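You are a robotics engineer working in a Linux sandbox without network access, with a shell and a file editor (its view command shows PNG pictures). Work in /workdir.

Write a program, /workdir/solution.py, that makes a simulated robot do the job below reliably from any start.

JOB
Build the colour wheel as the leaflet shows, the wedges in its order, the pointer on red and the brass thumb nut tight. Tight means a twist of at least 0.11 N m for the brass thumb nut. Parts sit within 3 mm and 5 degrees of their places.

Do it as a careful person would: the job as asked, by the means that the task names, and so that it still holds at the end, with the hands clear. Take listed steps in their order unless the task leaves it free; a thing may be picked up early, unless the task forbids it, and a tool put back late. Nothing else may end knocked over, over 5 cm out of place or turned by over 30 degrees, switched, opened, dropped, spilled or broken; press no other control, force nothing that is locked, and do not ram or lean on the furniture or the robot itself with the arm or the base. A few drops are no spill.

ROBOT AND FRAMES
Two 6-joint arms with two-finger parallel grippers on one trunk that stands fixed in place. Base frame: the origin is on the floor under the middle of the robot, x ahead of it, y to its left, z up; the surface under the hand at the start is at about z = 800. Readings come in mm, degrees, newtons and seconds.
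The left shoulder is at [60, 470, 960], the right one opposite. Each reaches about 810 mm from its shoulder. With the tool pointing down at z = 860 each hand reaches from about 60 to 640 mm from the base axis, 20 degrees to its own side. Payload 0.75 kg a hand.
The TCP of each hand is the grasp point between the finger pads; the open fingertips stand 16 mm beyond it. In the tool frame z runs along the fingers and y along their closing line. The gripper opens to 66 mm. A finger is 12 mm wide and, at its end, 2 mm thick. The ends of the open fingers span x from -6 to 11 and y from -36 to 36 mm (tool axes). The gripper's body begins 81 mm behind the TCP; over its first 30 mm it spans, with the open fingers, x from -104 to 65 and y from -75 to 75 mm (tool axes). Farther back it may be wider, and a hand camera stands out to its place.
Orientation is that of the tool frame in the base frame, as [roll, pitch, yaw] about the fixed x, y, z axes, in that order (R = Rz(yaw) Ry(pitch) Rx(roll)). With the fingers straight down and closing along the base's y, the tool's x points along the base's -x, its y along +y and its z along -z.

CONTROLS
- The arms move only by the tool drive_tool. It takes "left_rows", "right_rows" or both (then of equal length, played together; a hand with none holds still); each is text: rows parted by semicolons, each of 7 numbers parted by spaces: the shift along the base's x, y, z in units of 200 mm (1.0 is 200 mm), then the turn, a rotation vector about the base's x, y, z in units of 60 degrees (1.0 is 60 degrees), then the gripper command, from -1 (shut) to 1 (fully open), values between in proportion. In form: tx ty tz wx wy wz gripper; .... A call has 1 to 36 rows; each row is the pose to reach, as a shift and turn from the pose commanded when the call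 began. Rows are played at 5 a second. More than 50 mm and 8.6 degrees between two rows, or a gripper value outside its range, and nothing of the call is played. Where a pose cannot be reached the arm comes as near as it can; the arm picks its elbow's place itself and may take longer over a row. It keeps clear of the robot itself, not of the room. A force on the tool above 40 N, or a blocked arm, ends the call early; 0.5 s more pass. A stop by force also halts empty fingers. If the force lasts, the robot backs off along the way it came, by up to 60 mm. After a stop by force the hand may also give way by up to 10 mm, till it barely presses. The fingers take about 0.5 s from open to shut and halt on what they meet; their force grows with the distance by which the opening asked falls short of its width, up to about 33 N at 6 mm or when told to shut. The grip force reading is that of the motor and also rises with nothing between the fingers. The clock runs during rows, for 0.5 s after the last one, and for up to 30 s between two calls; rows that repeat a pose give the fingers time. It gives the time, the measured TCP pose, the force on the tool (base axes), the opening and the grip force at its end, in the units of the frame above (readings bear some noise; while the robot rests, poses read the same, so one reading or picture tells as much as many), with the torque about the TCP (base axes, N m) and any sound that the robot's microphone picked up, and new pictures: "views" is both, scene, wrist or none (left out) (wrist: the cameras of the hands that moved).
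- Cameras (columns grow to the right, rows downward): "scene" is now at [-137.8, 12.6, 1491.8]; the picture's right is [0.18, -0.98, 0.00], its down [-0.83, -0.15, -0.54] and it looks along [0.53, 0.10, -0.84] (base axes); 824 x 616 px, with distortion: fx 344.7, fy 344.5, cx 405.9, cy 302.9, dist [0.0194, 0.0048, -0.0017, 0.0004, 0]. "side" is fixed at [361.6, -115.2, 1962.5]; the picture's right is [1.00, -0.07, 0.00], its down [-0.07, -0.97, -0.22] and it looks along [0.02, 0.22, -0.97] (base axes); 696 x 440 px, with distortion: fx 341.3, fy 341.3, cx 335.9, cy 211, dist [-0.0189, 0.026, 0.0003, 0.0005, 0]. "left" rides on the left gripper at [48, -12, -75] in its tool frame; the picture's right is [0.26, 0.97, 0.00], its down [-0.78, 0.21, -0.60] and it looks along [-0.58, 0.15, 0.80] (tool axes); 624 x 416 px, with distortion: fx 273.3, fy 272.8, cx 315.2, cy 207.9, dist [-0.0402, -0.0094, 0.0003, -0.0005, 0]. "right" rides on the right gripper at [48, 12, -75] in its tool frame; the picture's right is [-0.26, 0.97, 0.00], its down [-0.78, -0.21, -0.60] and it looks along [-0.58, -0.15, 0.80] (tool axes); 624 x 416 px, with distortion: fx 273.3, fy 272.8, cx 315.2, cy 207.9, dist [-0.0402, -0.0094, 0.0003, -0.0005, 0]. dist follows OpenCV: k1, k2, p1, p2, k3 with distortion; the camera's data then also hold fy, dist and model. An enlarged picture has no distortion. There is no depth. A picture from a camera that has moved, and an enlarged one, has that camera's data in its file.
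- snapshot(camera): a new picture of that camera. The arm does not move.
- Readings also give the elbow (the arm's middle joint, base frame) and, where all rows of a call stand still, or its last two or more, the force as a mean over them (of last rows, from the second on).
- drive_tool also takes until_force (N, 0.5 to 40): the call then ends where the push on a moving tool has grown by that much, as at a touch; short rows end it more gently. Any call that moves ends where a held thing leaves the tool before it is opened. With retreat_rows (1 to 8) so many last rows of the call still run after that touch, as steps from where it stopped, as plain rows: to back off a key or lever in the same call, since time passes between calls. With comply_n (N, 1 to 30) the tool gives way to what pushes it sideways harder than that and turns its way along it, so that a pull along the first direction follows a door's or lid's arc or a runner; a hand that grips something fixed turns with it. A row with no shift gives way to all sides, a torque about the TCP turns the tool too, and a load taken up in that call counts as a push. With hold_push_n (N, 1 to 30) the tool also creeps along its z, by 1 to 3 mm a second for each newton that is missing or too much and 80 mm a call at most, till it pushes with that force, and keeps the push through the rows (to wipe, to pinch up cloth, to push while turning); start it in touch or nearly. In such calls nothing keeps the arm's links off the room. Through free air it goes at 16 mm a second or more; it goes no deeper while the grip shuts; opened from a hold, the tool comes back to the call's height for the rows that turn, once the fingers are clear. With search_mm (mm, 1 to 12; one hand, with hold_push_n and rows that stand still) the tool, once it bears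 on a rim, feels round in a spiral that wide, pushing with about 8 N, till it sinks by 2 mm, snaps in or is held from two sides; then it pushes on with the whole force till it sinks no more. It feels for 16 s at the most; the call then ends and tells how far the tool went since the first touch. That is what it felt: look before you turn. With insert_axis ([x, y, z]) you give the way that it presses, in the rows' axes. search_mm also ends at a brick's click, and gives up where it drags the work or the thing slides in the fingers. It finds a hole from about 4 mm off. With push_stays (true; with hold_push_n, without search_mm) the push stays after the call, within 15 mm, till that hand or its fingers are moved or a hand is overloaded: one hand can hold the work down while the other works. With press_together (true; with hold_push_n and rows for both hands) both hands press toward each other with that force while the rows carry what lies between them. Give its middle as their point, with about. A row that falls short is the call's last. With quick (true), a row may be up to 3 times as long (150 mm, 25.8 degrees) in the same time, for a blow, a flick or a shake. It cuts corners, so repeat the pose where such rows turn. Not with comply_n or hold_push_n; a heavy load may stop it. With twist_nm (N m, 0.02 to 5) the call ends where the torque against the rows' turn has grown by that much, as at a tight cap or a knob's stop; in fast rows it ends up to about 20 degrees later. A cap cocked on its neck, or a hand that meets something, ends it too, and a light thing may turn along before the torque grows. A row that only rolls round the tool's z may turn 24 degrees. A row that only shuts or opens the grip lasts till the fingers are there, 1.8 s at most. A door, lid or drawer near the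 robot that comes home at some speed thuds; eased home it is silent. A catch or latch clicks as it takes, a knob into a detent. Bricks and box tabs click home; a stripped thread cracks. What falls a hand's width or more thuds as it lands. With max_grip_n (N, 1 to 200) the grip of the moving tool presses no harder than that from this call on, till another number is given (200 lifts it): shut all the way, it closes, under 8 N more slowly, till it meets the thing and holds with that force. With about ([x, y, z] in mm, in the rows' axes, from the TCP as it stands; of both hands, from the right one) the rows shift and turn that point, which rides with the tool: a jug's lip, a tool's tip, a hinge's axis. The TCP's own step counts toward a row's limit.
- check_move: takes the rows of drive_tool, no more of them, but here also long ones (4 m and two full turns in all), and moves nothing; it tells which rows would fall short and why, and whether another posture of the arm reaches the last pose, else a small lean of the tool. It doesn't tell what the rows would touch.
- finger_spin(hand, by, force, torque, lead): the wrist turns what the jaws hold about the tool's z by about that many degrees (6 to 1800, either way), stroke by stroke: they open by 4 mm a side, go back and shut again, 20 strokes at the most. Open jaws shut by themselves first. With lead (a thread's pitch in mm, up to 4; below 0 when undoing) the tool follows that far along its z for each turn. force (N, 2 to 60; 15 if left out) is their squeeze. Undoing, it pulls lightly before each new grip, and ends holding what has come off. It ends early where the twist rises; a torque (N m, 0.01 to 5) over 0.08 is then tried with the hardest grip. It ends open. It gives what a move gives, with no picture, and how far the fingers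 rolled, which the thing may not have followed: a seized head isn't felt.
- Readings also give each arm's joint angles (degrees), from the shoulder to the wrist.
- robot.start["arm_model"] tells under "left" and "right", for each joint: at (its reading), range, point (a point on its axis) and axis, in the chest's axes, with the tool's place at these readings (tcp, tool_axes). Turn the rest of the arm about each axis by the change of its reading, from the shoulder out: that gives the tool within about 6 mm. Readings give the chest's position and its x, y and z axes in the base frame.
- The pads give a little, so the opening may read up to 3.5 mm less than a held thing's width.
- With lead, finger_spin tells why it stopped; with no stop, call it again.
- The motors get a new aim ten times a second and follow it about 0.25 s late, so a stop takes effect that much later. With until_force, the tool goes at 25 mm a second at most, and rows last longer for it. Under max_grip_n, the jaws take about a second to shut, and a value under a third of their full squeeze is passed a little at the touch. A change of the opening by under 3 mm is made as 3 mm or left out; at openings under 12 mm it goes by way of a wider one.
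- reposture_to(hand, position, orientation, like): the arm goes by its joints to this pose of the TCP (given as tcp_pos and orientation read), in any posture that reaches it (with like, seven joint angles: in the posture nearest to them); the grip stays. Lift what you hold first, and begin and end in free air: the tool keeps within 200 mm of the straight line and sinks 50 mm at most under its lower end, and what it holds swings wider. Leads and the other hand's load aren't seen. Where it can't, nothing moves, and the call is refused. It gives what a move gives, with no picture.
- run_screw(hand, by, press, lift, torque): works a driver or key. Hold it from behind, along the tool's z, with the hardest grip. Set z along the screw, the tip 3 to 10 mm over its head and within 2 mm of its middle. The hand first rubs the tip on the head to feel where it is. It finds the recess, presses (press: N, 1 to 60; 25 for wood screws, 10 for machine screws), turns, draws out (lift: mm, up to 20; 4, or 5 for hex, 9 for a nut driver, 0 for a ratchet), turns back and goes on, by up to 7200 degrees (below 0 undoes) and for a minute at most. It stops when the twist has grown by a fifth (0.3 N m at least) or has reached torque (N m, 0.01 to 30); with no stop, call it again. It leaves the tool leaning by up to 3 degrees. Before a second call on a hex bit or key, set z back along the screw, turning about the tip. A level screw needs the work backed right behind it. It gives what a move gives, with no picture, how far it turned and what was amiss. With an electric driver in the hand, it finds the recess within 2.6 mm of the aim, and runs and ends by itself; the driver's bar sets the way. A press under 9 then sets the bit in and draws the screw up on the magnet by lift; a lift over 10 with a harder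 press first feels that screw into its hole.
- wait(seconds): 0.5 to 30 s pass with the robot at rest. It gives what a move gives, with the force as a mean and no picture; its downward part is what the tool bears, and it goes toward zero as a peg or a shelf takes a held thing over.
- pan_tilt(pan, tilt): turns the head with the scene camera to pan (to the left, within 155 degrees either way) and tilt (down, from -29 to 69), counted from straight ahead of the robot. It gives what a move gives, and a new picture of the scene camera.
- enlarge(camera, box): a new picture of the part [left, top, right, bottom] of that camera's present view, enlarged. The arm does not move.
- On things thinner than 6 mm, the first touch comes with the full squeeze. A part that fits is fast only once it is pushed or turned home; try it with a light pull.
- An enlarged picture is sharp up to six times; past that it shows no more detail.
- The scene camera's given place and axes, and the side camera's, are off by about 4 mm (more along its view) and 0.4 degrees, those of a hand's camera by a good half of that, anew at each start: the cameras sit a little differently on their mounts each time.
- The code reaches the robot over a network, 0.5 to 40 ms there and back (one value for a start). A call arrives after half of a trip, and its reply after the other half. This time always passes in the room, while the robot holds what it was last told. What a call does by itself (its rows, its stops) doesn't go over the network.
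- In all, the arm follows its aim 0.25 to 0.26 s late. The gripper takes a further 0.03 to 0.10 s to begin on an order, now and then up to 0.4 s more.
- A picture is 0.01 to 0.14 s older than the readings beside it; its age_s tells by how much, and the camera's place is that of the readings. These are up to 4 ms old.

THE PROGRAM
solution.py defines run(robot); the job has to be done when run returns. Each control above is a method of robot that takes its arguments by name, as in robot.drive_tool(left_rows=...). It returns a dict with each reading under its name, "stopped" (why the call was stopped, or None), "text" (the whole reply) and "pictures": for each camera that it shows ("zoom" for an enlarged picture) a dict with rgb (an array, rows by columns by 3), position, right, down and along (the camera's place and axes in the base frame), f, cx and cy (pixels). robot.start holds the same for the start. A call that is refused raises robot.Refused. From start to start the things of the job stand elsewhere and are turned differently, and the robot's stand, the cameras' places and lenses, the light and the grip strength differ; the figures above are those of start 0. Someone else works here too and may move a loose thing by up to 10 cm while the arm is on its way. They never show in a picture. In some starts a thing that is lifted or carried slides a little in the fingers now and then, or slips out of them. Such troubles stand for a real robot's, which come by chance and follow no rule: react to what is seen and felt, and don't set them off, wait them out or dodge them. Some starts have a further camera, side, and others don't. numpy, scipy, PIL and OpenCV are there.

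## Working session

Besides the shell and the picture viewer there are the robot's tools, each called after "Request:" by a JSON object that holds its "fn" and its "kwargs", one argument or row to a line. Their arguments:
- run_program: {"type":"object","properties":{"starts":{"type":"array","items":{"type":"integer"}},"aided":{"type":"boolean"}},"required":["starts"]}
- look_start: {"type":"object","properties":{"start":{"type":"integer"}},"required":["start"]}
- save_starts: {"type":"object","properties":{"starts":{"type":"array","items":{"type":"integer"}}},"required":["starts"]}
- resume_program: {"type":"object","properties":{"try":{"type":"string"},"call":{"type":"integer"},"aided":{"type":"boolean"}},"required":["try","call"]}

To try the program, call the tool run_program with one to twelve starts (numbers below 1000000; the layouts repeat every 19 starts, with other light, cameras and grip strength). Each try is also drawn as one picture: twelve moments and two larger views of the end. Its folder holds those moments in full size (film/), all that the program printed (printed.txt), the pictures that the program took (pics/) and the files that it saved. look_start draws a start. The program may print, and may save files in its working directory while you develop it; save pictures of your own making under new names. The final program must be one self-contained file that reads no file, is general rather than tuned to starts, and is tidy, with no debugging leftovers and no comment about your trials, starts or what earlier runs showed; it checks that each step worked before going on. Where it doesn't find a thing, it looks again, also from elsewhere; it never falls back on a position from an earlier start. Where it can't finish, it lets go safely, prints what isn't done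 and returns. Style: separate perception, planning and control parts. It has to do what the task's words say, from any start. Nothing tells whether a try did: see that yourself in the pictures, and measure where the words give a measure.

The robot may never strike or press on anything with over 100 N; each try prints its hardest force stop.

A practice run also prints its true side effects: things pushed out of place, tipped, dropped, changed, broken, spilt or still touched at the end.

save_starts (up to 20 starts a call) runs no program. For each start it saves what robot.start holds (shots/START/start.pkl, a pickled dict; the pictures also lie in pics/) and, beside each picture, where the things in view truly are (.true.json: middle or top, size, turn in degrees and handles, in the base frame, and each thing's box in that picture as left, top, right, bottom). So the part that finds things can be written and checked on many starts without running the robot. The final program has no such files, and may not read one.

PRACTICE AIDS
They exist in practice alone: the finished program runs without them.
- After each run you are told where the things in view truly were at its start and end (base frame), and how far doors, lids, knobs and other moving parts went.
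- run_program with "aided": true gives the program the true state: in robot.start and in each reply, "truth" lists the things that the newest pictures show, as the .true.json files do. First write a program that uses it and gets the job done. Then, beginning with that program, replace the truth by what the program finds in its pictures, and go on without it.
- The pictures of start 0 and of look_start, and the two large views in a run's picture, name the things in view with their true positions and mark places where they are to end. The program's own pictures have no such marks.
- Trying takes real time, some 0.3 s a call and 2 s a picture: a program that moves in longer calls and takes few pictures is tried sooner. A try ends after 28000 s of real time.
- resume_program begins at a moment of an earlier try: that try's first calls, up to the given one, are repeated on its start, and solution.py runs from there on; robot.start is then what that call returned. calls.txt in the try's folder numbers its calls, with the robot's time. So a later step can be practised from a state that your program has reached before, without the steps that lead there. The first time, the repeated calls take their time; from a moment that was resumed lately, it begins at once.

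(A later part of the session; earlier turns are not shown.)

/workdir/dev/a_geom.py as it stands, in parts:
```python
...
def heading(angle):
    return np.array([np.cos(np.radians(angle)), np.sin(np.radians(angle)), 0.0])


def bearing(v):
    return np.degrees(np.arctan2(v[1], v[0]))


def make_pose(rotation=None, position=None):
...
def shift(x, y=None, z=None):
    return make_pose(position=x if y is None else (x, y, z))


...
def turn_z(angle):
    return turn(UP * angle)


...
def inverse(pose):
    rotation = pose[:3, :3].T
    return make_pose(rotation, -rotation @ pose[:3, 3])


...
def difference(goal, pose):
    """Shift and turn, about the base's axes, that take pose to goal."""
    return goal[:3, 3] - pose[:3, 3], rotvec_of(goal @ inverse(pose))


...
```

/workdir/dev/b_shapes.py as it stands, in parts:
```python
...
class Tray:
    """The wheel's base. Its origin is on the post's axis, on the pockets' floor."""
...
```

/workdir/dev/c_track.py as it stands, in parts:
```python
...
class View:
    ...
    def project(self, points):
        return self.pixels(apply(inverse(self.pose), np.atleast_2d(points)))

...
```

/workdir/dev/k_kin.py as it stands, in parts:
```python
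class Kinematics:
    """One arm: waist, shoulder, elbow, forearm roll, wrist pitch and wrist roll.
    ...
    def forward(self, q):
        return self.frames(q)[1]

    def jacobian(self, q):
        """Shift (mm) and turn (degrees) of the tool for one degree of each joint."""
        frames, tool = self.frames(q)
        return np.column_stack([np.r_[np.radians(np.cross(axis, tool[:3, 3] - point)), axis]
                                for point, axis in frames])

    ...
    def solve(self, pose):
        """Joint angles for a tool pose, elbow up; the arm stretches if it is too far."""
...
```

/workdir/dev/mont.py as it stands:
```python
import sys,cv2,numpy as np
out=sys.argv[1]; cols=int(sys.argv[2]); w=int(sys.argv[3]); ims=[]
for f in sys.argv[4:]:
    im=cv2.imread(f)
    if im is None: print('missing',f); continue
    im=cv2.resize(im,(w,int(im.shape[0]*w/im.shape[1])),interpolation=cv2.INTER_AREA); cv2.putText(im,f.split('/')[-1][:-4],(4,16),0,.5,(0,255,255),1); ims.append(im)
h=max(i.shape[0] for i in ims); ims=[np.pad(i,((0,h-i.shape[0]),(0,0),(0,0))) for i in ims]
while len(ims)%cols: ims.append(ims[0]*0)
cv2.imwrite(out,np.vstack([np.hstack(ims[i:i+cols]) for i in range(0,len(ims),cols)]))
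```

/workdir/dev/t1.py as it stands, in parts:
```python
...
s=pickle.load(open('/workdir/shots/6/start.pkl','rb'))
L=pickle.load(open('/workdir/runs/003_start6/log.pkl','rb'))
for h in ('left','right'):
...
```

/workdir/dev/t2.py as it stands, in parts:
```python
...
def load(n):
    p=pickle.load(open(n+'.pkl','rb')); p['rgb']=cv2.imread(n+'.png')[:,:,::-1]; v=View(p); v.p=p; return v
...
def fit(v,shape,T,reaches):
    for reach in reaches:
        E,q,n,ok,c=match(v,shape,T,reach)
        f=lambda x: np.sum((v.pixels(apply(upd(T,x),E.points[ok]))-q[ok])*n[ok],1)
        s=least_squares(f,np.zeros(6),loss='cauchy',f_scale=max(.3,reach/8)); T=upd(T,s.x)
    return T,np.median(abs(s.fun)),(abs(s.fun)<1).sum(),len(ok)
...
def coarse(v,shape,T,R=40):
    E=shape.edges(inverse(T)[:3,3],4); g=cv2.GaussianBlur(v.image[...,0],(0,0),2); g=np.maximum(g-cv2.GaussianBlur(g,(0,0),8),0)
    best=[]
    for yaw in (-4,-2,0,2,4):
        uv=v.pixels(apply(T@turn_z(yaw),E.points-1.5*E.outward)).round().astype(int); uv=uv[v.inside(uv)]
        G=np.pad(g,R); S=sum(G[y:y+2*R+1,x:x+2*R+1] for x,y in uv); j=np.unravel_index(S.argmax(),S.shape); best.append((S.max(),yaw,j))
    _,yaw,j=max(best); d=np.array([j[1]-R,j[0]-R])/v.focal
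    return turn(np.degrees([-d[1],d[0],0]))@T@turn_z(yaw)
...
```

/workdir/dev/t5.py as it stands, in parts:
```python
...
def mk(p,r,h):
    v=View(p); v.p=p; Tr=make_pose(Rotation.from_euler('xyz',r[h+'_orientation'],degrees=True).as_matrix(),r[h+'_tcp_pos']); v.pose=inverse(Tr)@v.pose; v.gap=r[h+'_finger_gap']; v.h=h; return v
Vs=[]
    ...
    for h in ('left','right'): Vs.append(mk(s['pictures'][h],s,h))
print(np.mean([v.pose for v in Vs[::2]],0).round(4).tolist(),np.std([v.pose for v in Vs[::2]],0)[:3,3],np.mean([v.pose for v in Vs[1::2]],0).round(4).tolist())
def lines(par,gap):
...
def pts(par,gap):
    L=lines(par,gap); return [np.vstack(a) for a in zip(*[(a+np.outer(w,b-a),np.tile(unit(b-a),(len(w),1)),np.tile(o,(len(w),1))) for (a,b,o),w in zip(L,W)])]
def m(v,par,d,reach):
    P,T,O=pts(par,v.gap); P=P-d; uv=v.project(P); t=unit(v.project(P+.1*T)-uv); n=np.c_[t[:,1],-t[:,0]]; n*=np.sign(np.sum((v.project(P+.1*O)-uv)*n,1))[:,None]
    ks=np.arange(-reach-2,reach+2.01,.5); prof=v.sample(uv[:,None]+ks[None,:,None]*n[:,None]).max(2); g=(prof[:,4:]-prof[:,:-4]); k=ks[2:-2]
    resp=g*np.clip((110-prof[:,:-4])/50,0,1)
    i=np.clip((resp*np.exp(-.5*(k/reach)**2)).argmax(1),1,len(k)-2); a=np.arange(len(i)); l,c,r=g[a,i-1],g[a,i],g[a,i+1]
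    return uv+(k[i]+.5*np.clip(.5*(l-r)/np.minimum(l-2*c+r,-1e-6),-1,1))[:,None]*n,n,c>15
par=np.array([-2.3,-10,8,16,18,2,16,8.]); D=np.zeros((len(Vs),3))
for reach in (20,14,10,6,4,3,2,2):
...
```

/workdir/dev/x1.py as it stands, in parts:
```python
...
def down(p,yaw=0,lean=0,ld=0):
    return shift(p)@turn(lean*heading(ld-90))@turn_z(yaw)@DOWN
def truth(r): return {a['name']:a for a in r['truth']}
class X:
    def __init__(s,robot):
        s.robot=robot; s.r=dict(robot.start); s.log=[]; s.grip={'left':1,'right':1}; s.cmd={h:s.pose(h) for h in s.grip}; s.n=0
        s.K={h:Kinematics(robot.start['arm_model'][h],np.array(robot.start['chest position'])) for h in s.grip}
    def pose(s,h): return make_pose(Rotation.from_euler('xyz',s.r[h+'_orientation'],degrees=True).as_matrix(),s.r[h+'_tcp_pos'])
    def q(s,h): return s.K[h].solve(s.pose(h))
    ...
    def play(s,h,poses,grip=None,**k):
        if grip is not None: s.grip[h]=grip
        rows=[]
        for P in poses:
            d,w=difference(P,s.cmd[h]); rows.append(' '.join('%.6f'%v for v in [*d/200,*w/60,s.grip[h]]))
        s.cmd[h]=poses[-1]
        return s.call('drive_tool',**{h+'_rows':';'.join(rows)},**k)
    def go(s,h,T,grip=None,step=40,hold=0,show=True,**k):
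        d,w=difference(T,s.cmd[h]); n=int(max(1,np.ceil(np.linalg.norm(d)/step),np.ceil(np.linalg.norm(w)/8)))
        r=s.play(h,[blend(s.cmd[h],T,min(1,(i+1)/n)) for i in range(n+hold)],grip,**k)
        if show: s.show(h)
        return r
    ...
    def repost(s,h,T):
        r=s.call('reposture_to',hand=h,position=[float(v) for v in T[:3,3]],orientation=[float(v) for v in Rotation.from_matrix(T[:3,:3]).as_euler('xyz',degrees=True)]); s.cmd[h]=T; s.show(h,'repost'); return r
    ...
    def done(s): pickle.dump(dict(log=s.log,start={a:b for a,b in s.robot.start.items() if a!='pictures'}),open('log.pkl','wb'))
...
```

Request:
{"fn": "run_program", "kwargs": {
  "starts": [19,20,32,31],
  "aided": true
}}

```text
start 19: the program ran to its end; ended at 60 s after 51 calls; force stops 0; side effects: none; picture: runs/005_start19/film.png
truly, at the start (base frame, mm): colour wheel base middle [407.0, 76.0, 843.0], turned -90.0 degrees; red wedge middle [498.0, -176.0, 820.0], turned -82.0 degrees; orange wedge middle [362.0, 232.0, 820.0], turned 180.0 degrees; yellow wedge middle [316.0, 469.0, 820.0], turned 45.0 degrees; green wedge middle [361.0, -73.0, 820.0], turned 170.0 degrees; teal wedge middle [501.0, 341.0, 820.0], turned 18.0 degrees; blue wedge middle [400.0, -336.0, 818.0], turned -177.0 degrees; purple wedge middle [380.0, 364.0, 820.0], turned -25.0 degrees; pink wedge middle [513.0, -98.0, 820.0], turned -110.0 degrees; grey hub middle [468.0, 249.0, 823.0], turned -62.0 degrees; white pointer middle [359.0, -240.0, 814.0], turned 106.0 degrees; brass thumb nut middle [528.0, 435.0, 812.0], turned -152.0 degrees; colour wheel work board middle [407.0, 76.0, 804.0], turned -90.0 degrees
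truly, at the end (base frame, mm): colour wheel base middle [407.0, 76.0, 843.0], turned -90.0 degrees; red wedge middle [498.0, -176.0, 820.0], turned -82.0 degrees; orange wedge middle [362.0, 232.0, 820.0], turned 180.0 degrees; yellow wedge middle [316.0, 469.0, 820.0], turned 45.0 degrees; green wedge middle [361.0, -73.0, 820.0], turned 170.0 degrees; teal wedge middle [501.0, 341.0, 820.0], turned 18.0 degrees; blue wedge middle [400.0, -336.0, 818.0], turned -177.0 degrees; purple wedge middle [380.0, 364.0, 820.0], turned -25.0 degrees; pink wedge middle [513.0, -98.0, 820.0], turned -110.0 degrees; grey hub middle [468.0, 249.0, 823.0], turned -62.0 degrees; white pointer middle [359.0, -240.0, 814.0], turned 106.0 degrees; brass thumb nut middle [528.0, 435.0, 812.0], turned -152.0 degrees

start 20: the program ran to its end; ended at 50 s after 44 calls; force stops 0; side effects: none; picture: runs/005_start20/film.png
truly, at the start (base frame, mm): colour wheel base middle [516.0, -130.0, 843.0], turned -90.0 degrees; red wedge middle [590.0, -386.0, 820.0], turned 45.0 degrees; orange wedge middle [424.0, 38.0, 820.0], turned 87.0 degrees; yellow wedge middle [641.0, 124.0, 821.0], turned 107.0 degrees; green wedge middle [481.0, -295.0, 820.0], turned -15.0 degrees; teal wedge middle [576.0, 48.0, 820.0], turned -87.0 degrees; blue wedge middle [434.0, -401.0, 820.0], turned -142.0 degrees; purple wedge middle [508.0, 239.0, 820.0], turned 51.0 degrees; pink wedge middle [584.0, -287.0, 820.0], turned 15.0 degrees; grey hub middle [420.0, 212.0, 823.0], turned -179.0 degrees; white pointer middle [561.0, -540.0, 810.0], turned -104.0 degrees; brass thumb nut middle [638.0, 203.0, 812.0], turned -66.0 degrees; colour wheel work board middle [516.0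, -130.0, 804.0], turned -90.0 degrees
truly, at the end (base frame, mm): colour wheel base middle [516.0, -130.0, 843.0], turned -90.0 degrees; red wedge middle [590.0, -386.0, 820.0], turned 45.0 degrees; orange wedge middle [424.0, 38.0, 820.0], turned 87.0 degrees; yellow wedge middle [641.0, 124.0, 821.0], turned 107.0 degrees; green wedge middle [481.0, -295.0, 820.0], turned -15.0 degrees; teal wedge middle [576.0, 48.0, 820.0], turned -87.0 degrees; blue wedge middle [434.0, -401.0, 820.0], turned -142.0 degrees; purple wedge middle [508.0, 239.0, 820.0], turned 51.0 degrees; pink wedge middle [584.0, -287.0, 820.0], turned 15.0 degrees; grey hub middle [420.0, 212.0, 823.0], turned -179.0 degrees; white pointer middle [561.0, -540.0, 810.0], turned -104.0 degrees; brass thumb nut middle [638.0, 203.0, 812.0], turned -66.0 degrees

start 32: the program ran to its end; ended at 62 s after 50 calls; force stops 0; side effects: none; picture: runs/005_start32/film.png
truly, at the start (base frame, mm): colour wheel base middle [516.0, -30.0, 843.0], turned -90.0 degrees; red wedge middle [646.0, -192.0, 818.0], turned -154.0 degrees; orange wedge middle [423.0, 160.0, 820.0], turned 13.0 degrees; yellow wedge middle [568.0, 230.0, 820.0], turned -10.0 degrees; green wedge middle [471.0, -180.0, 820.0], turned 170.0 degrees; teal wedge middle [643.0, 123.0, 821.0], turned 89.0 degrees; blue wedge middle [471.0, -325.0, 820.0], turned 86.0 degrees; purple wedge middle [500.0, 218.0, 820.0], turned -177.0 degrees; pink wedge middle [566.0, -178.0, 820.0], turned 170.0 degrees; grey hub middle [487.0, 311.0, 823.0], turned -18.0 degrees; white pointer middle [549.0, -402.0, 814.0], turned 6.0 degrees; brass thumb nut middle [639.0, 282.0, 814.0], turned -72.0 degrees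; colour wheel work board middle [516.0, -30.0, 804.0], turned -90.0 degrees
truly, at the end (base frame, mm): colour wheel base middle [516.0, -30.0, 843.0], turned -90.0 degrees; red wedge middle [646.0, -192.0, 818.0], turned -154.0 degrees; orange wedge middle [423.0, 160.0, 820.0], turned 13.0 degrees; yellow wedge middle [568.0, 230.0, 820.0], turned -10.0 degrees; green wedge middle [471.0, -180.0, 820.0], turned 170.0 degrees; teal wedge middle [643.0, 123.0, 821.0], turned 89.0 degrees; blue wedge middle [471.0, -325.0, 820.0], turned 86.0 degrees; purple wedge middle [500.0, 218.0, 820.0], turned -177.0 degrees; pink wedge middle [566.0, -178.0, 820.0], turned 170.0 degrees; grey hub middle [487.0, 311.0, 823.0], turned -18.0 degrees; white pointer middle [549.0, -402.0, 814.0], turned 6.0 degrees; brass thumb nut middle [639.0, 282.0, 814.0], turned -72.0 degrees

start 31: the program ran to its end; ended at 65 s after 53 calls; force stops 0; side effects: none; picture: runs/005_start31/film.png
truly, at the start (base frame, mm): colour wheel base middle [466.0, -30.0, 843.0], turned -90.0 degrees; red wedge middle [396.0, -295.0, 820.0], turned 32.0 degrees; orange wedge middle [372.0, 125.0, 820.0], turned -57.0 degrees; yellow wedge middle [384.0, 240.0, 820.0], turned 22.0 degrees; green wedge middle [452.0, -194.0, 820.0], turned 15.0 degrees; teal wedge middle [473.0, 182.0, 820.0], turned -20.0 degrees; blue wedge middle [403.0, -391.0, 820.0], turned 175.0 degrees; purple wedge middle [368.0, 353.0, 820.0], turned -20.0 degrees; pink wedge middle [582.0, -195.0, 820.0], turned -88.0 degrees; grey hub middle [558.0, 356.0, 823.0], turned -118.0 degrees; white pointer middle [588.0, -307.0, 812.0], turned 179.0 degrees; brass thumb nut middle [584.0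, 173.0, 815.0], turned 159.0 degrees; colour wheel work board middle [466.0, -30.0, 804.0], turned -90.0 degrees
truly, at the end (base frame, mm): colour wheel base middle [466.0, -30.0, 843.0], turned -90.0 degrees; red wedge middle [396.0, -295.0, 820.0], turned 32.0 degrees; orange wedge middle [372.0, 125.0, 820.0], turned -57.0 degrees; yellow wedge middle [384.0, 240.0, 820.0], turned 22.0 degrees; green wedge middle [452.0, -194.0, 820.0], turned 15.0 degrees; teal wedge middle [473.0, 182.0, 820.0], turned -20.0 degrees; blue wedge middle [403.0, -391.0, 820.0], turned 175.0 degrees; purple wedge middle [368.0, 353.0, 820.0], turned -20.0 degrees; pink wedge middle [582.0, -195.0, 820.0], turned -88.0 degrees; grey hub middle [558.0, 356.0, 823.0], turned -118.0 degrees; white pointer middle [588.0, -307.0, 812.0], turned 179.0 degrees; brass thumb nut middle [584.0, 173.0, 815.0], turned 159.0 degrees
```

```bash
cd /workdir; ls runs; ls runs/*start19
```

```text
002_start4
003_start6
004_start7
005_start19
005_start20
005_start31
005_start32
b_left_0.pkl
b_left_0.png
b_left_1.pkl
b_left_1.png
b_left_2.pkl
b_left_2.png
b_left_3.pkl
b_left_3.png
b_right_0.pkl
b_right_0.png
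b_right_1.pkl
b_right_1.png
b_right_2.pkl
b_right_2.png
b_right_3.pkl
b_right_3.png
calls.txt
film
film.png
fing_left.pkl
fing_left.png
fing_right.pkl
fing_right.png
h_left_brass_thumb_nut.pkl
h_left_brass_thumb_nut.png
h_left_grey_hub.pkl
h_left_grey_hub.png
h_left_orange_wedge.pkl
h_left_orange_wedge.png
h_left_yellow_wedge.pkl
h_left_yellow_wedge.png
h_right_blue_wedge.pkl
h_right_blue_wedge.png
h_right_red_wedge.pkl
h_right_red_wedge.png
h_right_white_pointer.pkl
h_right_white_pointer.png
log.pkl
pics
printed.txt
s_blue_wedge.pkl
s_blue_wedge.png
s_brass_thumb_nut.pkl
s_brass_thumb_nut.png
s_grey_hub.pkl
s_grey_hub.png
s_white_pointer.pkl
s_white_pointer.png
scene.pkl
scene.png
solution.py
svL.pkl
svL.png
svR.pkl
svR.png
```

```bash
cd /workdir; python3 dev/mont.py v/m.png 4 470 runs/005_start{19,20,32,31}/s_brass_thumb_nut.png runs/005_start{19,20,32,31}/h_left_brass_thumb_nut.png runs/005_start{19,20,32,31}/s_white_pointer.png runs/005_start{19,20}/svL.png runs/005_start{32,31}/fing_left.png
```

```text
(no output)
```

View /workdir/v/m.png

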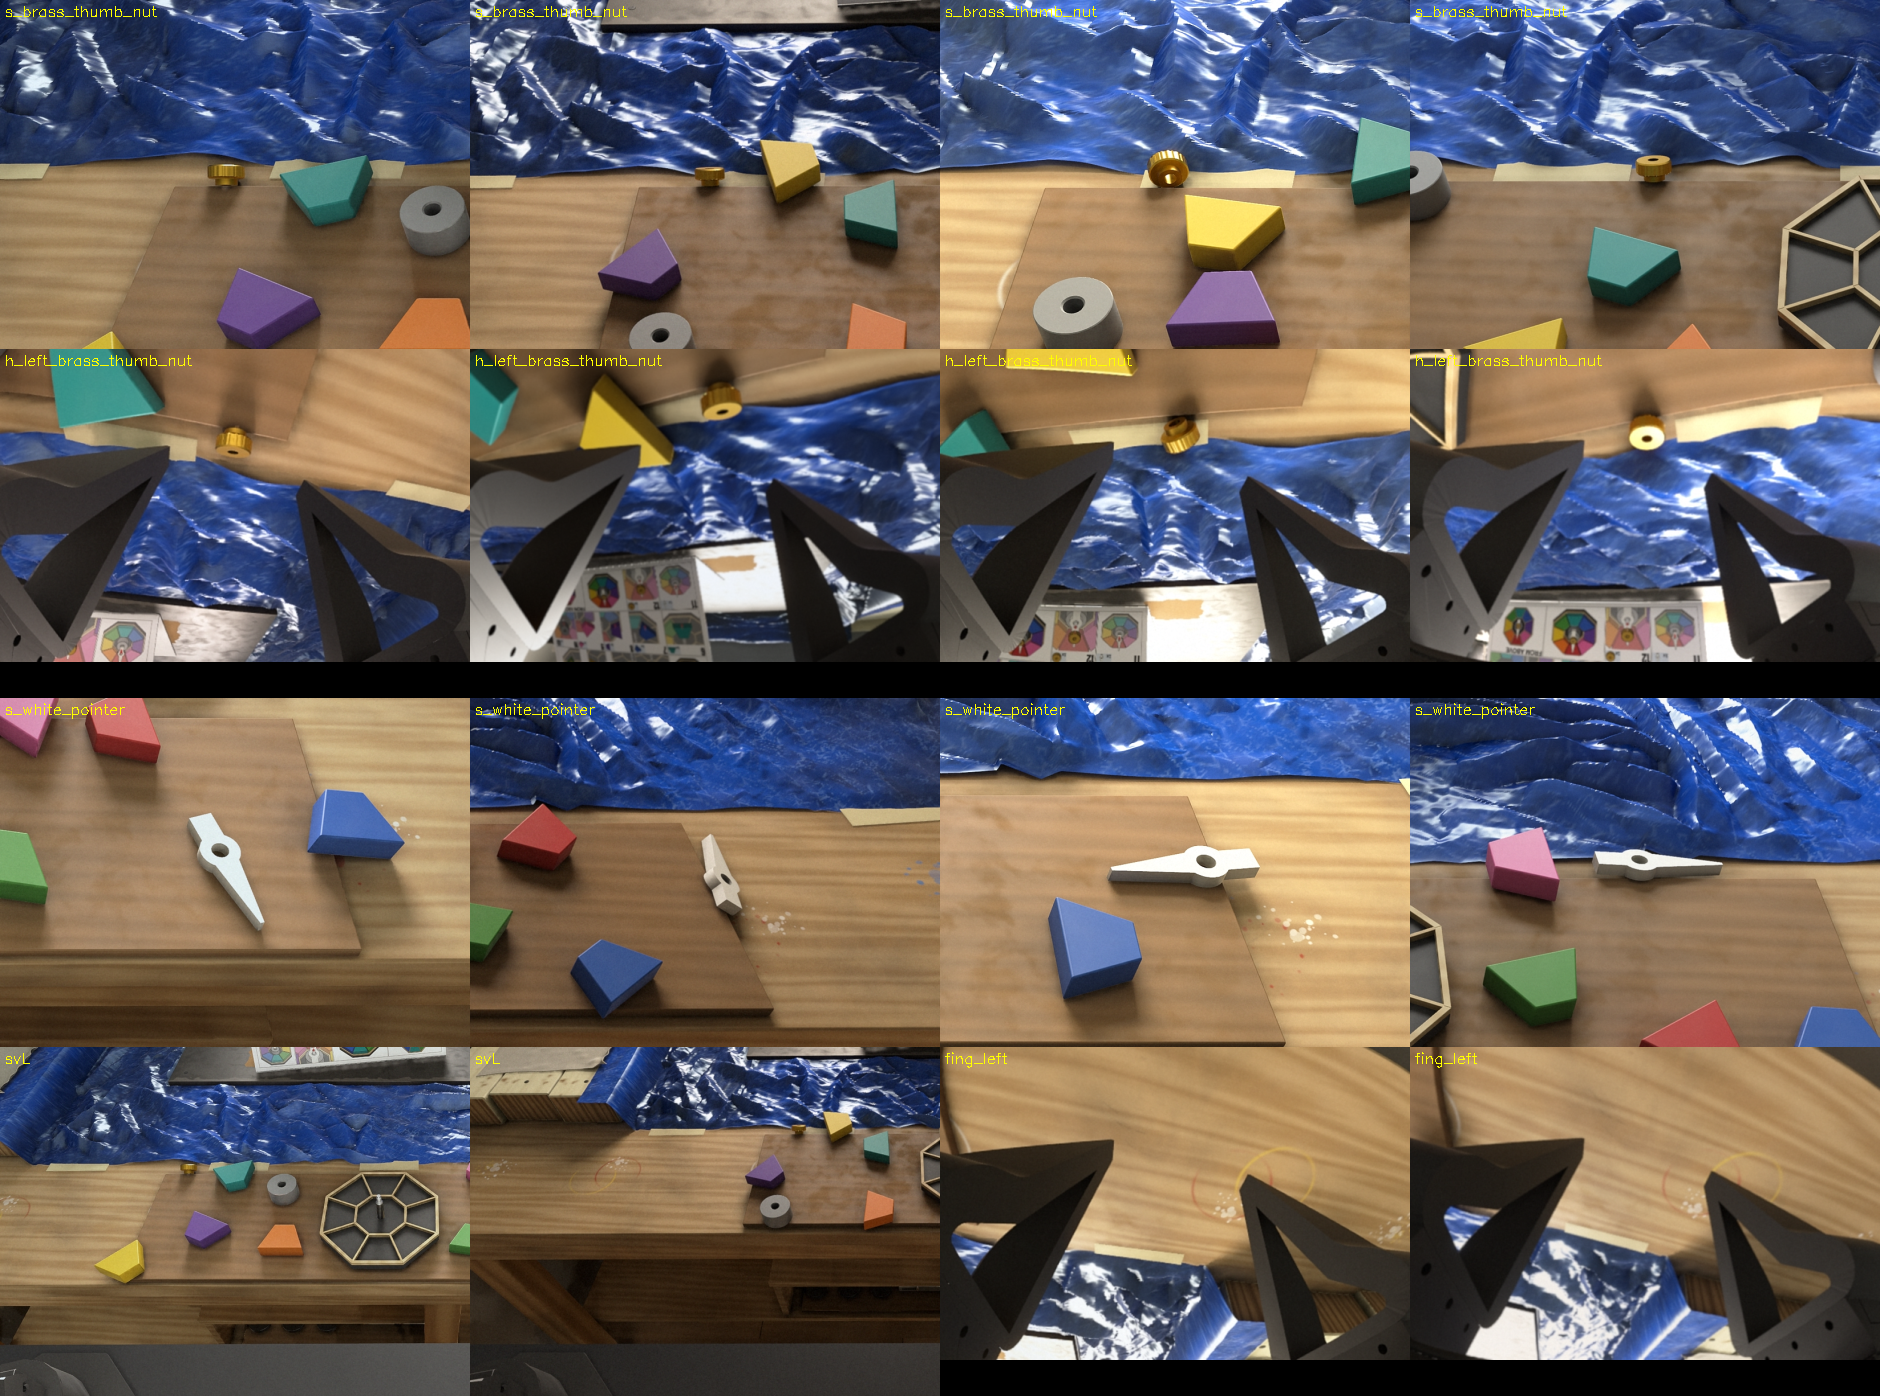

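```bash
cd /workdir/dev; cat > t6.py <<'E'
exec(open('/workdir/dev/t5.py').read().split("par=np.array([-2.3")[0].replace("print(np.mean","(np.mean"))
def lv(f,h):
    p=pickle.load(open(f+'.pkl','rb')); p['rgb']=cv2.imread(f+'.png')[:,:,::-1]; return mk(p,p['r'],h)
runs=sorted(glob.glob('/workdir/runs/005*'))
Vs=[lv(f'{r}/fing_{h}',h) for r in runs for h in ('left','right')]
par=np.array([-1.32,-10.77,8.55,16.14,16.17,1.24,15.62,8.55]); par0=par.copy(); D=np.zeros((len(Vs),3))
for reach in (25,20,14,10,6,4,3,2,2):
    M=[m(v,par,d,reach) for v,d in zip(Vs,D)]
    def f(x):
        P=pts(x[:8],66)[0]; D=x[8:].reshape(-1,3)
        return np.concatenate([np.sum((v.project(P-d)-q)*n,1)[ok] for v,d,(q,n,ok) in zip(Vs,D,M)]+[(x[:8]-par0)[[0,3]]*20,(x[:8]-par0)*(.1 if reach<7 else 30)])
    s=least_squares(f,np.r_[par,D.ravel()],loss='cauchy',f_scale=max(.4,reach/6),max_nfev=15); par=s.x[:8]; D=s.x[8:].reshape(-1,3)
print(par,np.median(abs(s.fun)),np.percentile(abs(s.fun),90)); print(D.T)
data=[]
for j,v0 in enumerate(Vs):
    r=runs[j//2]; h=v0.h; L=pickle.load(open(r+'/log.pkl','rb')); s=L['start']; K=Kinematics(s['arm_model'][h],np.array(s['chest position']))
    b=[t for t in s['truth'] if t['name']=='colour wheel base'][0]; B=shift(*b['centre'][:2],824)@turn_z(b['yaw']+90); M=shift(D[j])@v0.pose
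    for f in sorted(glob.glob(f'{r}/b_{h}*.png')):
        v=load(f[:-4]); T=coarse(v,Tray(),inverse(v.pose)@B); T,*st=fit(v,Tray(),T,[12,8,5,3,2,2]); rr=v.p['r']
        Tr=make_pose(Rotation.from_euler('xyz',rr[h+'_orientation'],degrees=True).as_matrix(),rr[h+'_tcp_pos'])
        Tt=B@inverse(T)@inverse(M); print(r[-2:],f[-11:-4],st[1],*difference(Tt,Tr),'q',K.solve(Tr).round(0),'dq',K.solve(Tt)-K.solve(Tr)); data.append((j,K,Tr,Tt))
pickle.dump([(j,Tr,Tt) for j,K,Tr,Tt in data],open('/workdir/dev/armdata.pkl','wb'))
E
python3 t6.py
```

```text
[ -1.32 -11.3    8.72  16.14  15.71   1.43  16.98   8.43] 0.11572620797748254 2.205188055660269
[[ 0.75 -3.14  1.22 -2.19  0.3   0.01 -1.22 -2.3 ]
 [ 1.03 -0.21  1.18 -0.92  0.57  2.48  0.13  0.29]
 [ 1.32  1.83  0.68  3.06 -4.16 -0.32  1.87  1.34]]
19 _left_0 514 [0.47 0.54 0.94] [ 0.66 -0.88  1.52] q [-48.  35.  70.  -1.  76.   0.] dq [-0.36 -0.14  0.03  1.07  0.   -2.16]
19 _left_1 445 [ 0.13 -0.72  1.58] [ 0.9  -0.92  1.58] q [-49.  47.  49.   0.  85. -70.] dq [-0.53  0.22 -0.67  1.29  0.57 -2.22]
19 _left_2 447 [1.09 0.88 1.41] [ 0.41 -0.44  1.69] q [-48.  48.  47.  -1.  87.  70.] dq [-0.06 -0.02 -0.24  0.55  0.25 -1.79]
19 _left_3 526 [-0.27  1.05  0.71] [ 0.56 -0.76  1.72] q [-48.  21.  68.  -1.  87.   1.] dq [-0.45 -0.26  0.22  1.11 -0.06 -2.15]
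19 right_0 584 [-3.02  0.4   3.75] [ 2.12  0.59 -0.26] q [57. 60. 23.  1. 91. -0.] dq [-0.29 -2.67  4.45  1.65 -3.24  0.02]
19 right_1 360 [-2.65 -1.01  4.59] [ 1.9   0.92 -0.37] q [ 57.  62.  22.   1.  74. -70.] dq [-0.37 -2.58  4.33  1.78 -2.86  0.05]
19 right_2 409 [-2.79  0.99  5.17] [ 1.83  0.12 -0.34] q [58. 61. 29. -0. 68. 70.] dq [-0.01 -2.01  3.19  0.95 -2.66  0.34]
19 right_3 573 [-3.9  -0.73  3.68] [ 2.2   0.49 -0.08] q [ 57.  53.  18.   1. 103.   0.] dq [-0.29 -3.63  6.09  1.62 -4.05  0.16]
20 _left_0 403 [-6.82 -9.39  2.11] [ 2.18 -5.26 -3.15] q [-52.  65.  23.  -1.  57.   1.] dq [-2.   -0.31  0.79  4.56 -1.9   1.62]
20 _left_3 265 [-10.45 -15.85   3.92] [ 3.43 -5.9  -1.86] q [-52.  53.  27.  -1.  63.   1.] dq [-3.45  2.12 -4.2   7.06  1.4  -0.21]
20 right_0 537 [-1.19  3.28  1.48] [-0.58 -2.48  0.92] q [36. 43. 55.  1. 83. -0.] dq [ 1.15 -1.1   1.6  -1.98 -2.13  0.52]
20 right_1 406 [-2.52  2.77  0.64] [-0.5  -2.44  0.3 ] q [ 36.  65.  14.   1. 102. -70.] dq [ 1.03 -3.64  6.86 -1.89 -4.87  0.43]
20 right_2 407 [-1.93  5.26  1.03] [-0.92 -2.79  0.59] q [37. 64. 21. -0. 97. 70.] dq [ 1.39 -1.98  3.61 -2.42 -3.27  0.69]
20 right_3 574 [-3.4   3.11  1.15] [-0.5  -2.96  0.44] q [36. 31. 53.  1. 91.  0.] dq [ 1.52 -1.82  2.69 -2.29 -2.92  0.89]
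31 _left_0 436 [-2.84  1.72  3.03] [-1.57  0.7   2.33] q [-50.  62.  25.  -1.  90.   0.] dq [ 0.38 -2.47  4.16 -1.41 -2.51 -1.94]
31 _left_1 373 [-3.01  1.83  3.02] [-1.14  1.12  1.64] q [-51.  62.  23.   0.  75. -70.] dq [ 0.2  -1.7   2.68 -1.02 -1.17 -1.62]
31 _left_2 326 [-1.76  3.83  3.59] [-2.09  1.92  2.54] q [-51.  65.  17.  -1.  79.  70.] dq [ 0.73 -3.    5.23 -2.11 -2.69 -2.08]
31 _left_3 437 [-3.89  2.27  3.55] [-1.49  1.    1.82] q [-51.  51.  22.  -1. 101.   1.] dq [ 0.4  -2.36  3.66 -1.55 -1.86 -1.82]
31 right_0 485 [ 4.25 -0.98 -1.81] [-2.3  -2.73  4.25] q [47. 54. 39.  1. 89. -1.] dq [ 0.96  0.44 -0.42 -3.69 -0.22 -3.1 ]
31 right_1 400 [ 0.39  1.57 -0.79] [-2.35 -2.71  2.42] q [ 47.  64.  18.   1.  91. -70.] dq [ 1.22  0.53 -0.84 -3.41  0.19 -1.74]
31 right_2 436 [ 0.25  3.22 -0.66] [-2.78 -3.14  3.32] q [47. 63. 23. -0. 87. 70.] dq [ 1.5   0.92 -1.52 -3.94  0.48 -2.13]
31 right_3 591 [ 0.03  2.73 -2.58] [-2.31 -3.25  2.34] q [47. 40. 40.  1. 96. -0.] dq [ 1.74 -0.07  0.69 -3.91 -1.11 -1.26]
32 _left_0 511 [-0.13  4.26 -0.25] [ 2.83 -0.61 -0.66] q [-47.  61.  29.  -1.  78.   0.] dq [-0.48  0.99 -2.04  2.31  2.73  0.22]
32 _left_1 383 [-1.06  1.66 -1.41] [ 3.37 -1.14 -0.43] q [-48.  64.  23.   1.  64. -70.] dq [-0.84  1.74 -3.56  3.14  3.57 -0.07]
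32 _left_2 359 [-1.19  5.02 -2.26] [ 2.89 -0.37 -0.49] q [-47.  66.  18.  -1.  68.  70.] dq [-0.36  0.89 -1.88  2.06  2.87  0.39]
32 _left_3 535 [-0.65  4.45 -0.41] [ 2.97 -0.64  0.05] q [-47.  50.  25.  -1.  89.   0.] dq [-0.64  1.11 -2.25  2.57  2.9  -0.  ]
32 right_0 527 [-1.91  2.22  2.47] [ 2.16 -0.43  1.69] q [43. 60. 25.  1. 93. -1.] dq [-0.19 -2.38  4.08  1.38 -3.44 -1.88]
32 right_1 353 [-1.59  0.69  3.35] [ 2.12 -0.55  1.6 ] q [ 43.  67.  13.   1.  85. -70.] dq [-0.39 -4.18  7.83  1.75 -5.43 -2.03]
32 right_2 441 [-1.48  1.93  3.83] [ 1.33 -0.5   1.5 ] q [44. 65. 21. -0. 78. 70.] dq [-0.11 -1.86  3.07  1.08 -2.49 -1.62]
32 right_3 617 [-3.07  1.35  2.75] [ 1.98 -0.58  1.91] q [ 44.  52.  20.   1. 104.   0.] dq [-0.11 -3.08  5.17  1.19 -3.83 -1.78]
```

```bash
cd /workdir/dev; cat > t7.py <<'E'
exec(open('/workdir/dev/t2.py').read().split("if __name__")[0])
import json,collections
S=collections.defaultdict(list); tiles=collections.defaultdict(list)
for i in range(19):
    s=pickle.load(open(f'/workdir/shots/{i}/start.pkl','rb'))
    for c in ('scene','left','right'):
        p=s['pictures'][c]; hsv=cv2.cvtColor(p['rgb'].astype('f4')/255,cv2.COLOR_RGB2HSV)
        for t in json.load(open(f'/workdir/shots/{i}/pics/000_{c}.true.json'))['things']:
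            l,tp,r,b=t['box']
            if 'wheel' in t['name'] or min(l,tp)<3 or r>hsv.shape[1]-3 or b>hsv.shape[0]-3: continue
            u,v=(l+r)//2,(tp+b)//2; q=hsv[v-2:v+3,u-2:u+3].reshape(-1,3); q[:,0]=(q[:,0]+60)%360-60
            m=np.median(q,0)
            if 'wedge' in t['name'] and m[1]<.25: continue
            S[t['name']].append(m)
for n,a in S.items():
    a=np.array(a); print(n,len(a),'H',np.percentile(a[:,0],[2,10,50,90,98]),'S',np.percentile(a[:,1],[2,10,50,90,98]),'V',np.percentile(a[:,2],[2,10,50,90,98]))
ims=[]
for i in (0,1,2,8,12,15):
  s=pickle.load(open(f'/workdir/shots/{i}/start.pkl','rb'))
  rgb=s['pictures']['left']['rgb'][:230]; hsv=cv2.cvtColor(rgb.astype('f4')/255,cv2.COLOR_RGB2HSV)
  ims.append(np.hstack([rgb[:,:,::-1],cv2.applyColorMap(np.clip(hsv[...,0]*4,0,255).astype('u1'),cv2.COLORMAP_TURBO),cv2.applyColorMap((hsv[...,1]*255).astype('u1'),cv2.COLORMAP_TURBO)]))
cv2.imwrite('/workdir/v/m.png',cv2.resize(np.vstack(ims),None,fx=.8,fy=.8))
E
python3 t7.py
```

```text
Traceback (most recent call last):
  File "/workdir/dev/t7.py", line 9, in <module>
    l,tp,r,b=t['box']
             ~^^^^^^^
KeyError: 'box'
```

View /workdir/v/m.png

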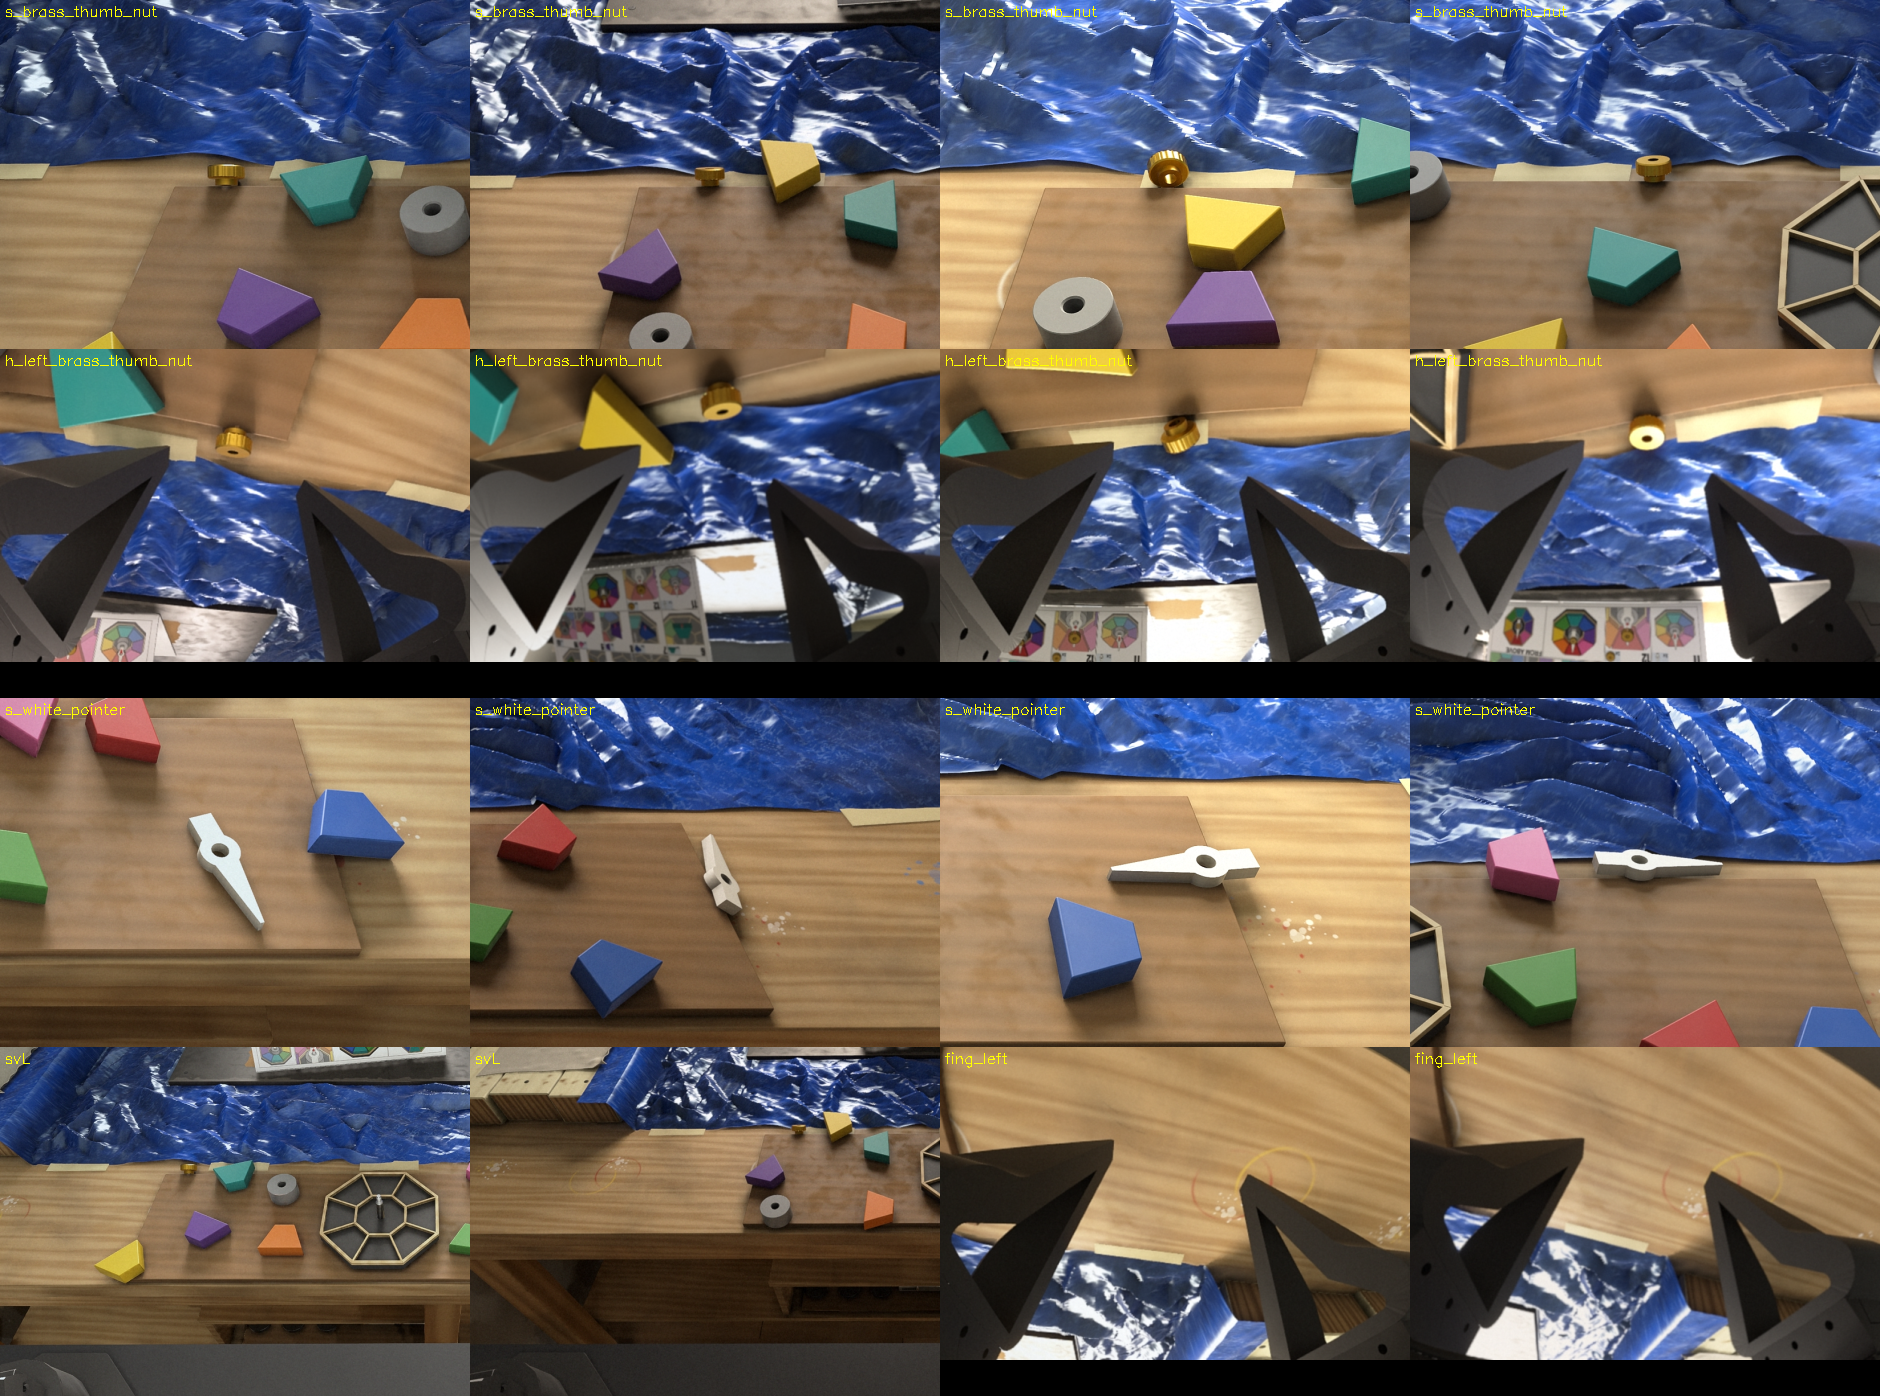

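```bash
cd /workdir/dev; sed -i "s/l,tp,r,b=t\['box'\]/l,tp,r,b=t.get('box',[0,0,0,0])/" t7.py; python3 t7.py
```

```text
red wedge 34 H [ 0.    0.    2.9   6.76 13.04] S [0.33 0.42 0.59 0.67 0.68] V [0.49 0.69 0.86 0.97 1.  ]
orange wedge 41 H [21.05 21.6  25.31 32.61 38.81] S [0.33 0.38 0.63 0.77 0.86] V [0.36 0.78 0.92 1.   1.  ]
yellow wedge 39 H [36.8  43.92 48.41 57.27 60.  ] S [0.26 0.35 0.57 0.75 0.83] V [0.2  0.67 0.93 1.   1.  ]
green wedge 35 H [ 89.48  95.45 101.41 109.86 111.63] S [0.29 0.34 0.43 0.51 0.58] V [0.42 0.55 0.71 0.85 0.89]
teal wedge 32 H [159.98 166.1  170.85 178.12 180.93] S [0.3  0.32 0.42 0.56 0.59] V [0.3  0.49 0.65 0.79 0.84]
blue wedge 36 H [218.81 219.14 220.76 224.1  226.2 ] S [0.35 0.38 0.54 0.63 0.64] V [0.54 0.6  0.76 0.9  0.93]
purple wedge 32 H [261.83 264.2  272.9  280.38 286.76] S [0.26 0.28 0.41 0.48 0.5 ] V [0.35 0.46 0.64 0.86 0.93]
pink wedge 29 H [-33.38 -30.07 -22.18 -17.33   2.23] S [0.27 0.29 0.4  0.49 0.54] V [0.28 0.8  0.95 1.   1.  ]
grey hub 38 H [  8.88  19.4   35.   107.   197.79] S [0.02 0.02 0.08 0.21 0.32] V [0.13 0.21 0.65 0.9  0.95]
white pointer 33 H [ 0.   17.14 36.43 58.5  67.2 ] S [0.   0.   0.06 0.18 0.26] V [0.12 0.46 0.99 1.   1.  ]
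brass thumb nut 36 H [26.86 33.54 41.38 44.67 57.85] S [0.22 0.58 0.69 0.93 1.  ] V [0.12 0.25 0.55 0.86 1.  ]
```

View /workdir/v/m.png

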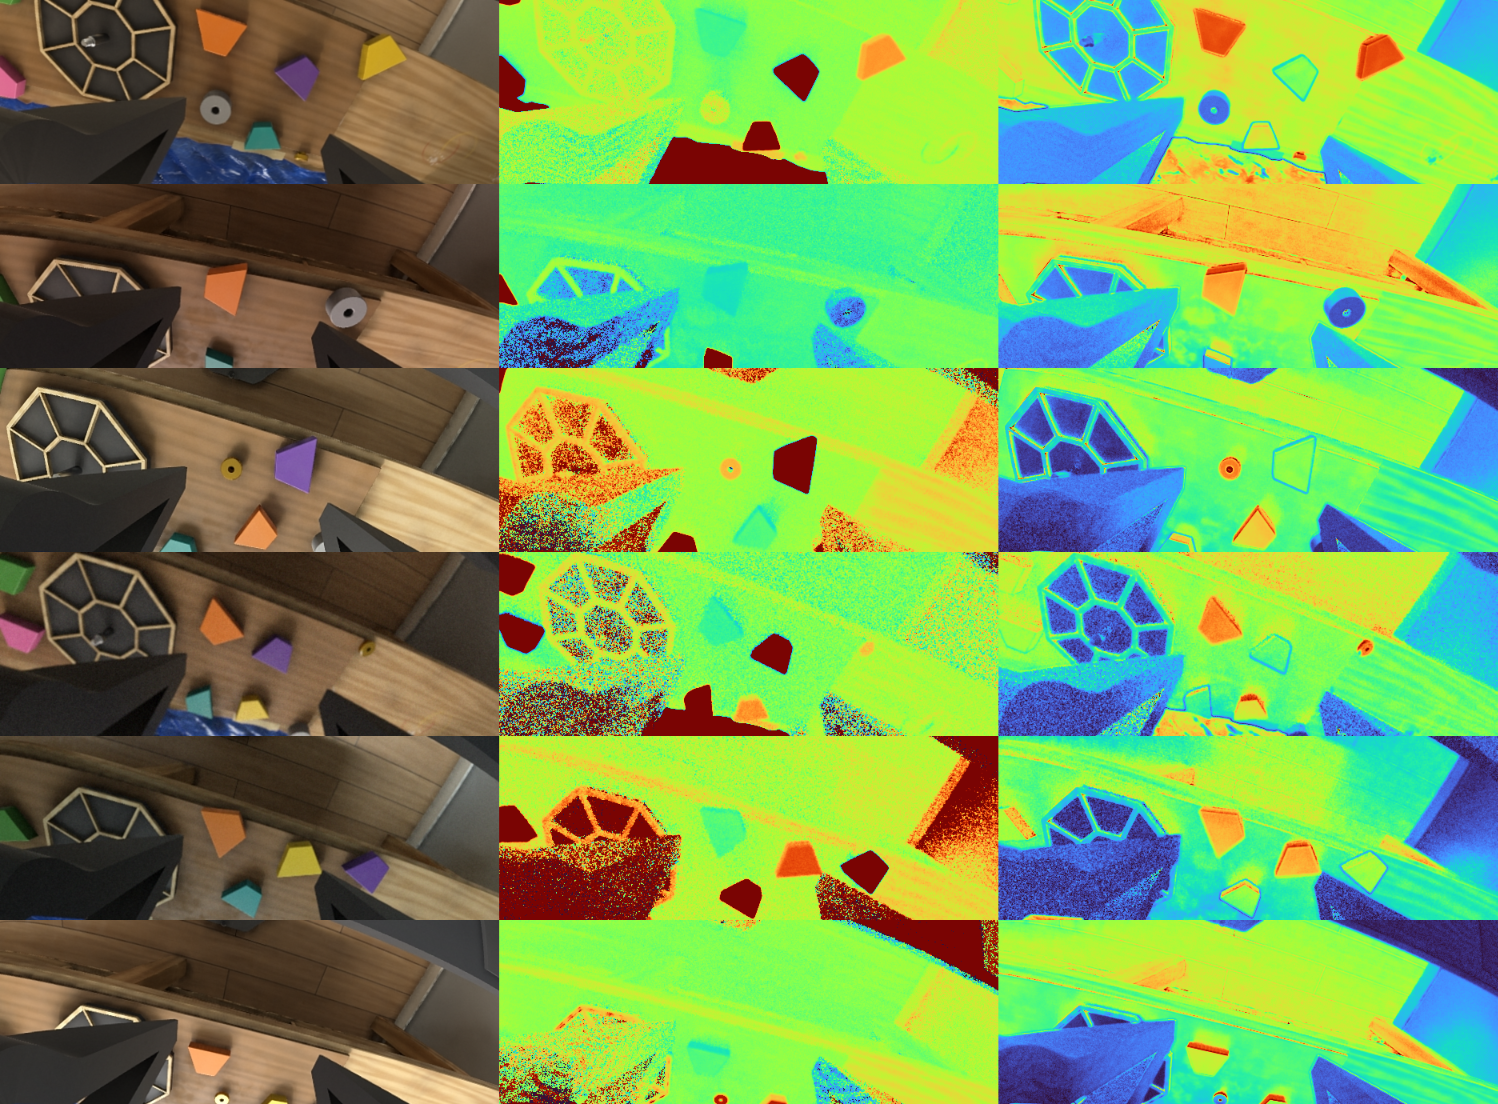

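```bash
cd /workdir/dev; cat > e4.py <<'E'
def run(robot):
    x=X(robot); T=truth(robot.start); B=np.array(T['colour wheel base']['centre'])
    x.repost('left',down([260,520,1090]))
    h='right'; K=x.K[h]; az=bearing(B-K.shoulder)
    x.repost(h,down([B[0],B[1],930],az))
    q0=K.solve(x.cmd[h]); rad,tan=heading(az),heading(az+90)
    for j,ax,st in ((0,tan,.04),(4,-rad,.1),(3,tan,.1)):
        p0=x.pose(h)[:3,3]; out=[]; e=np.eye(6)[j]
        for a in list(range(1,17))+list(range(15,-1,-1)):
            x.play(h,[K.forward(q0+a*st*e)]); out.append(round(float((x.pose(h)[:3,3]-p0)@ax),1))
        print('joint',j,'mm/step',np.round(K.jacobian(q0)[:3,j]@ax*st,2),out)
    # push on the post with shut fingers
    x.go(h,down(B-30*rad+[0,0,80],az),grip=-1,hold=2); x.go(h,down(B-30*rad+[0,0,30],az),step=15)
    for d in range(-20,15,4):
        r=x.go(h,down(B+d*rad+[0,0,30],az),hold=2,views='scene'); print('   base',truth(r)['colour wheel base']['centre'],r.get(h+'_mean force'))
    x.go(h,down(B-30*rad+[0,0,30],az));x.go(h,down(B-30*rad+[0,0,130],az))
    x.done()
E
cat a_geom.py k_kin.py x1.py e4.py > ../solution.py
```

```text
(no output)
```

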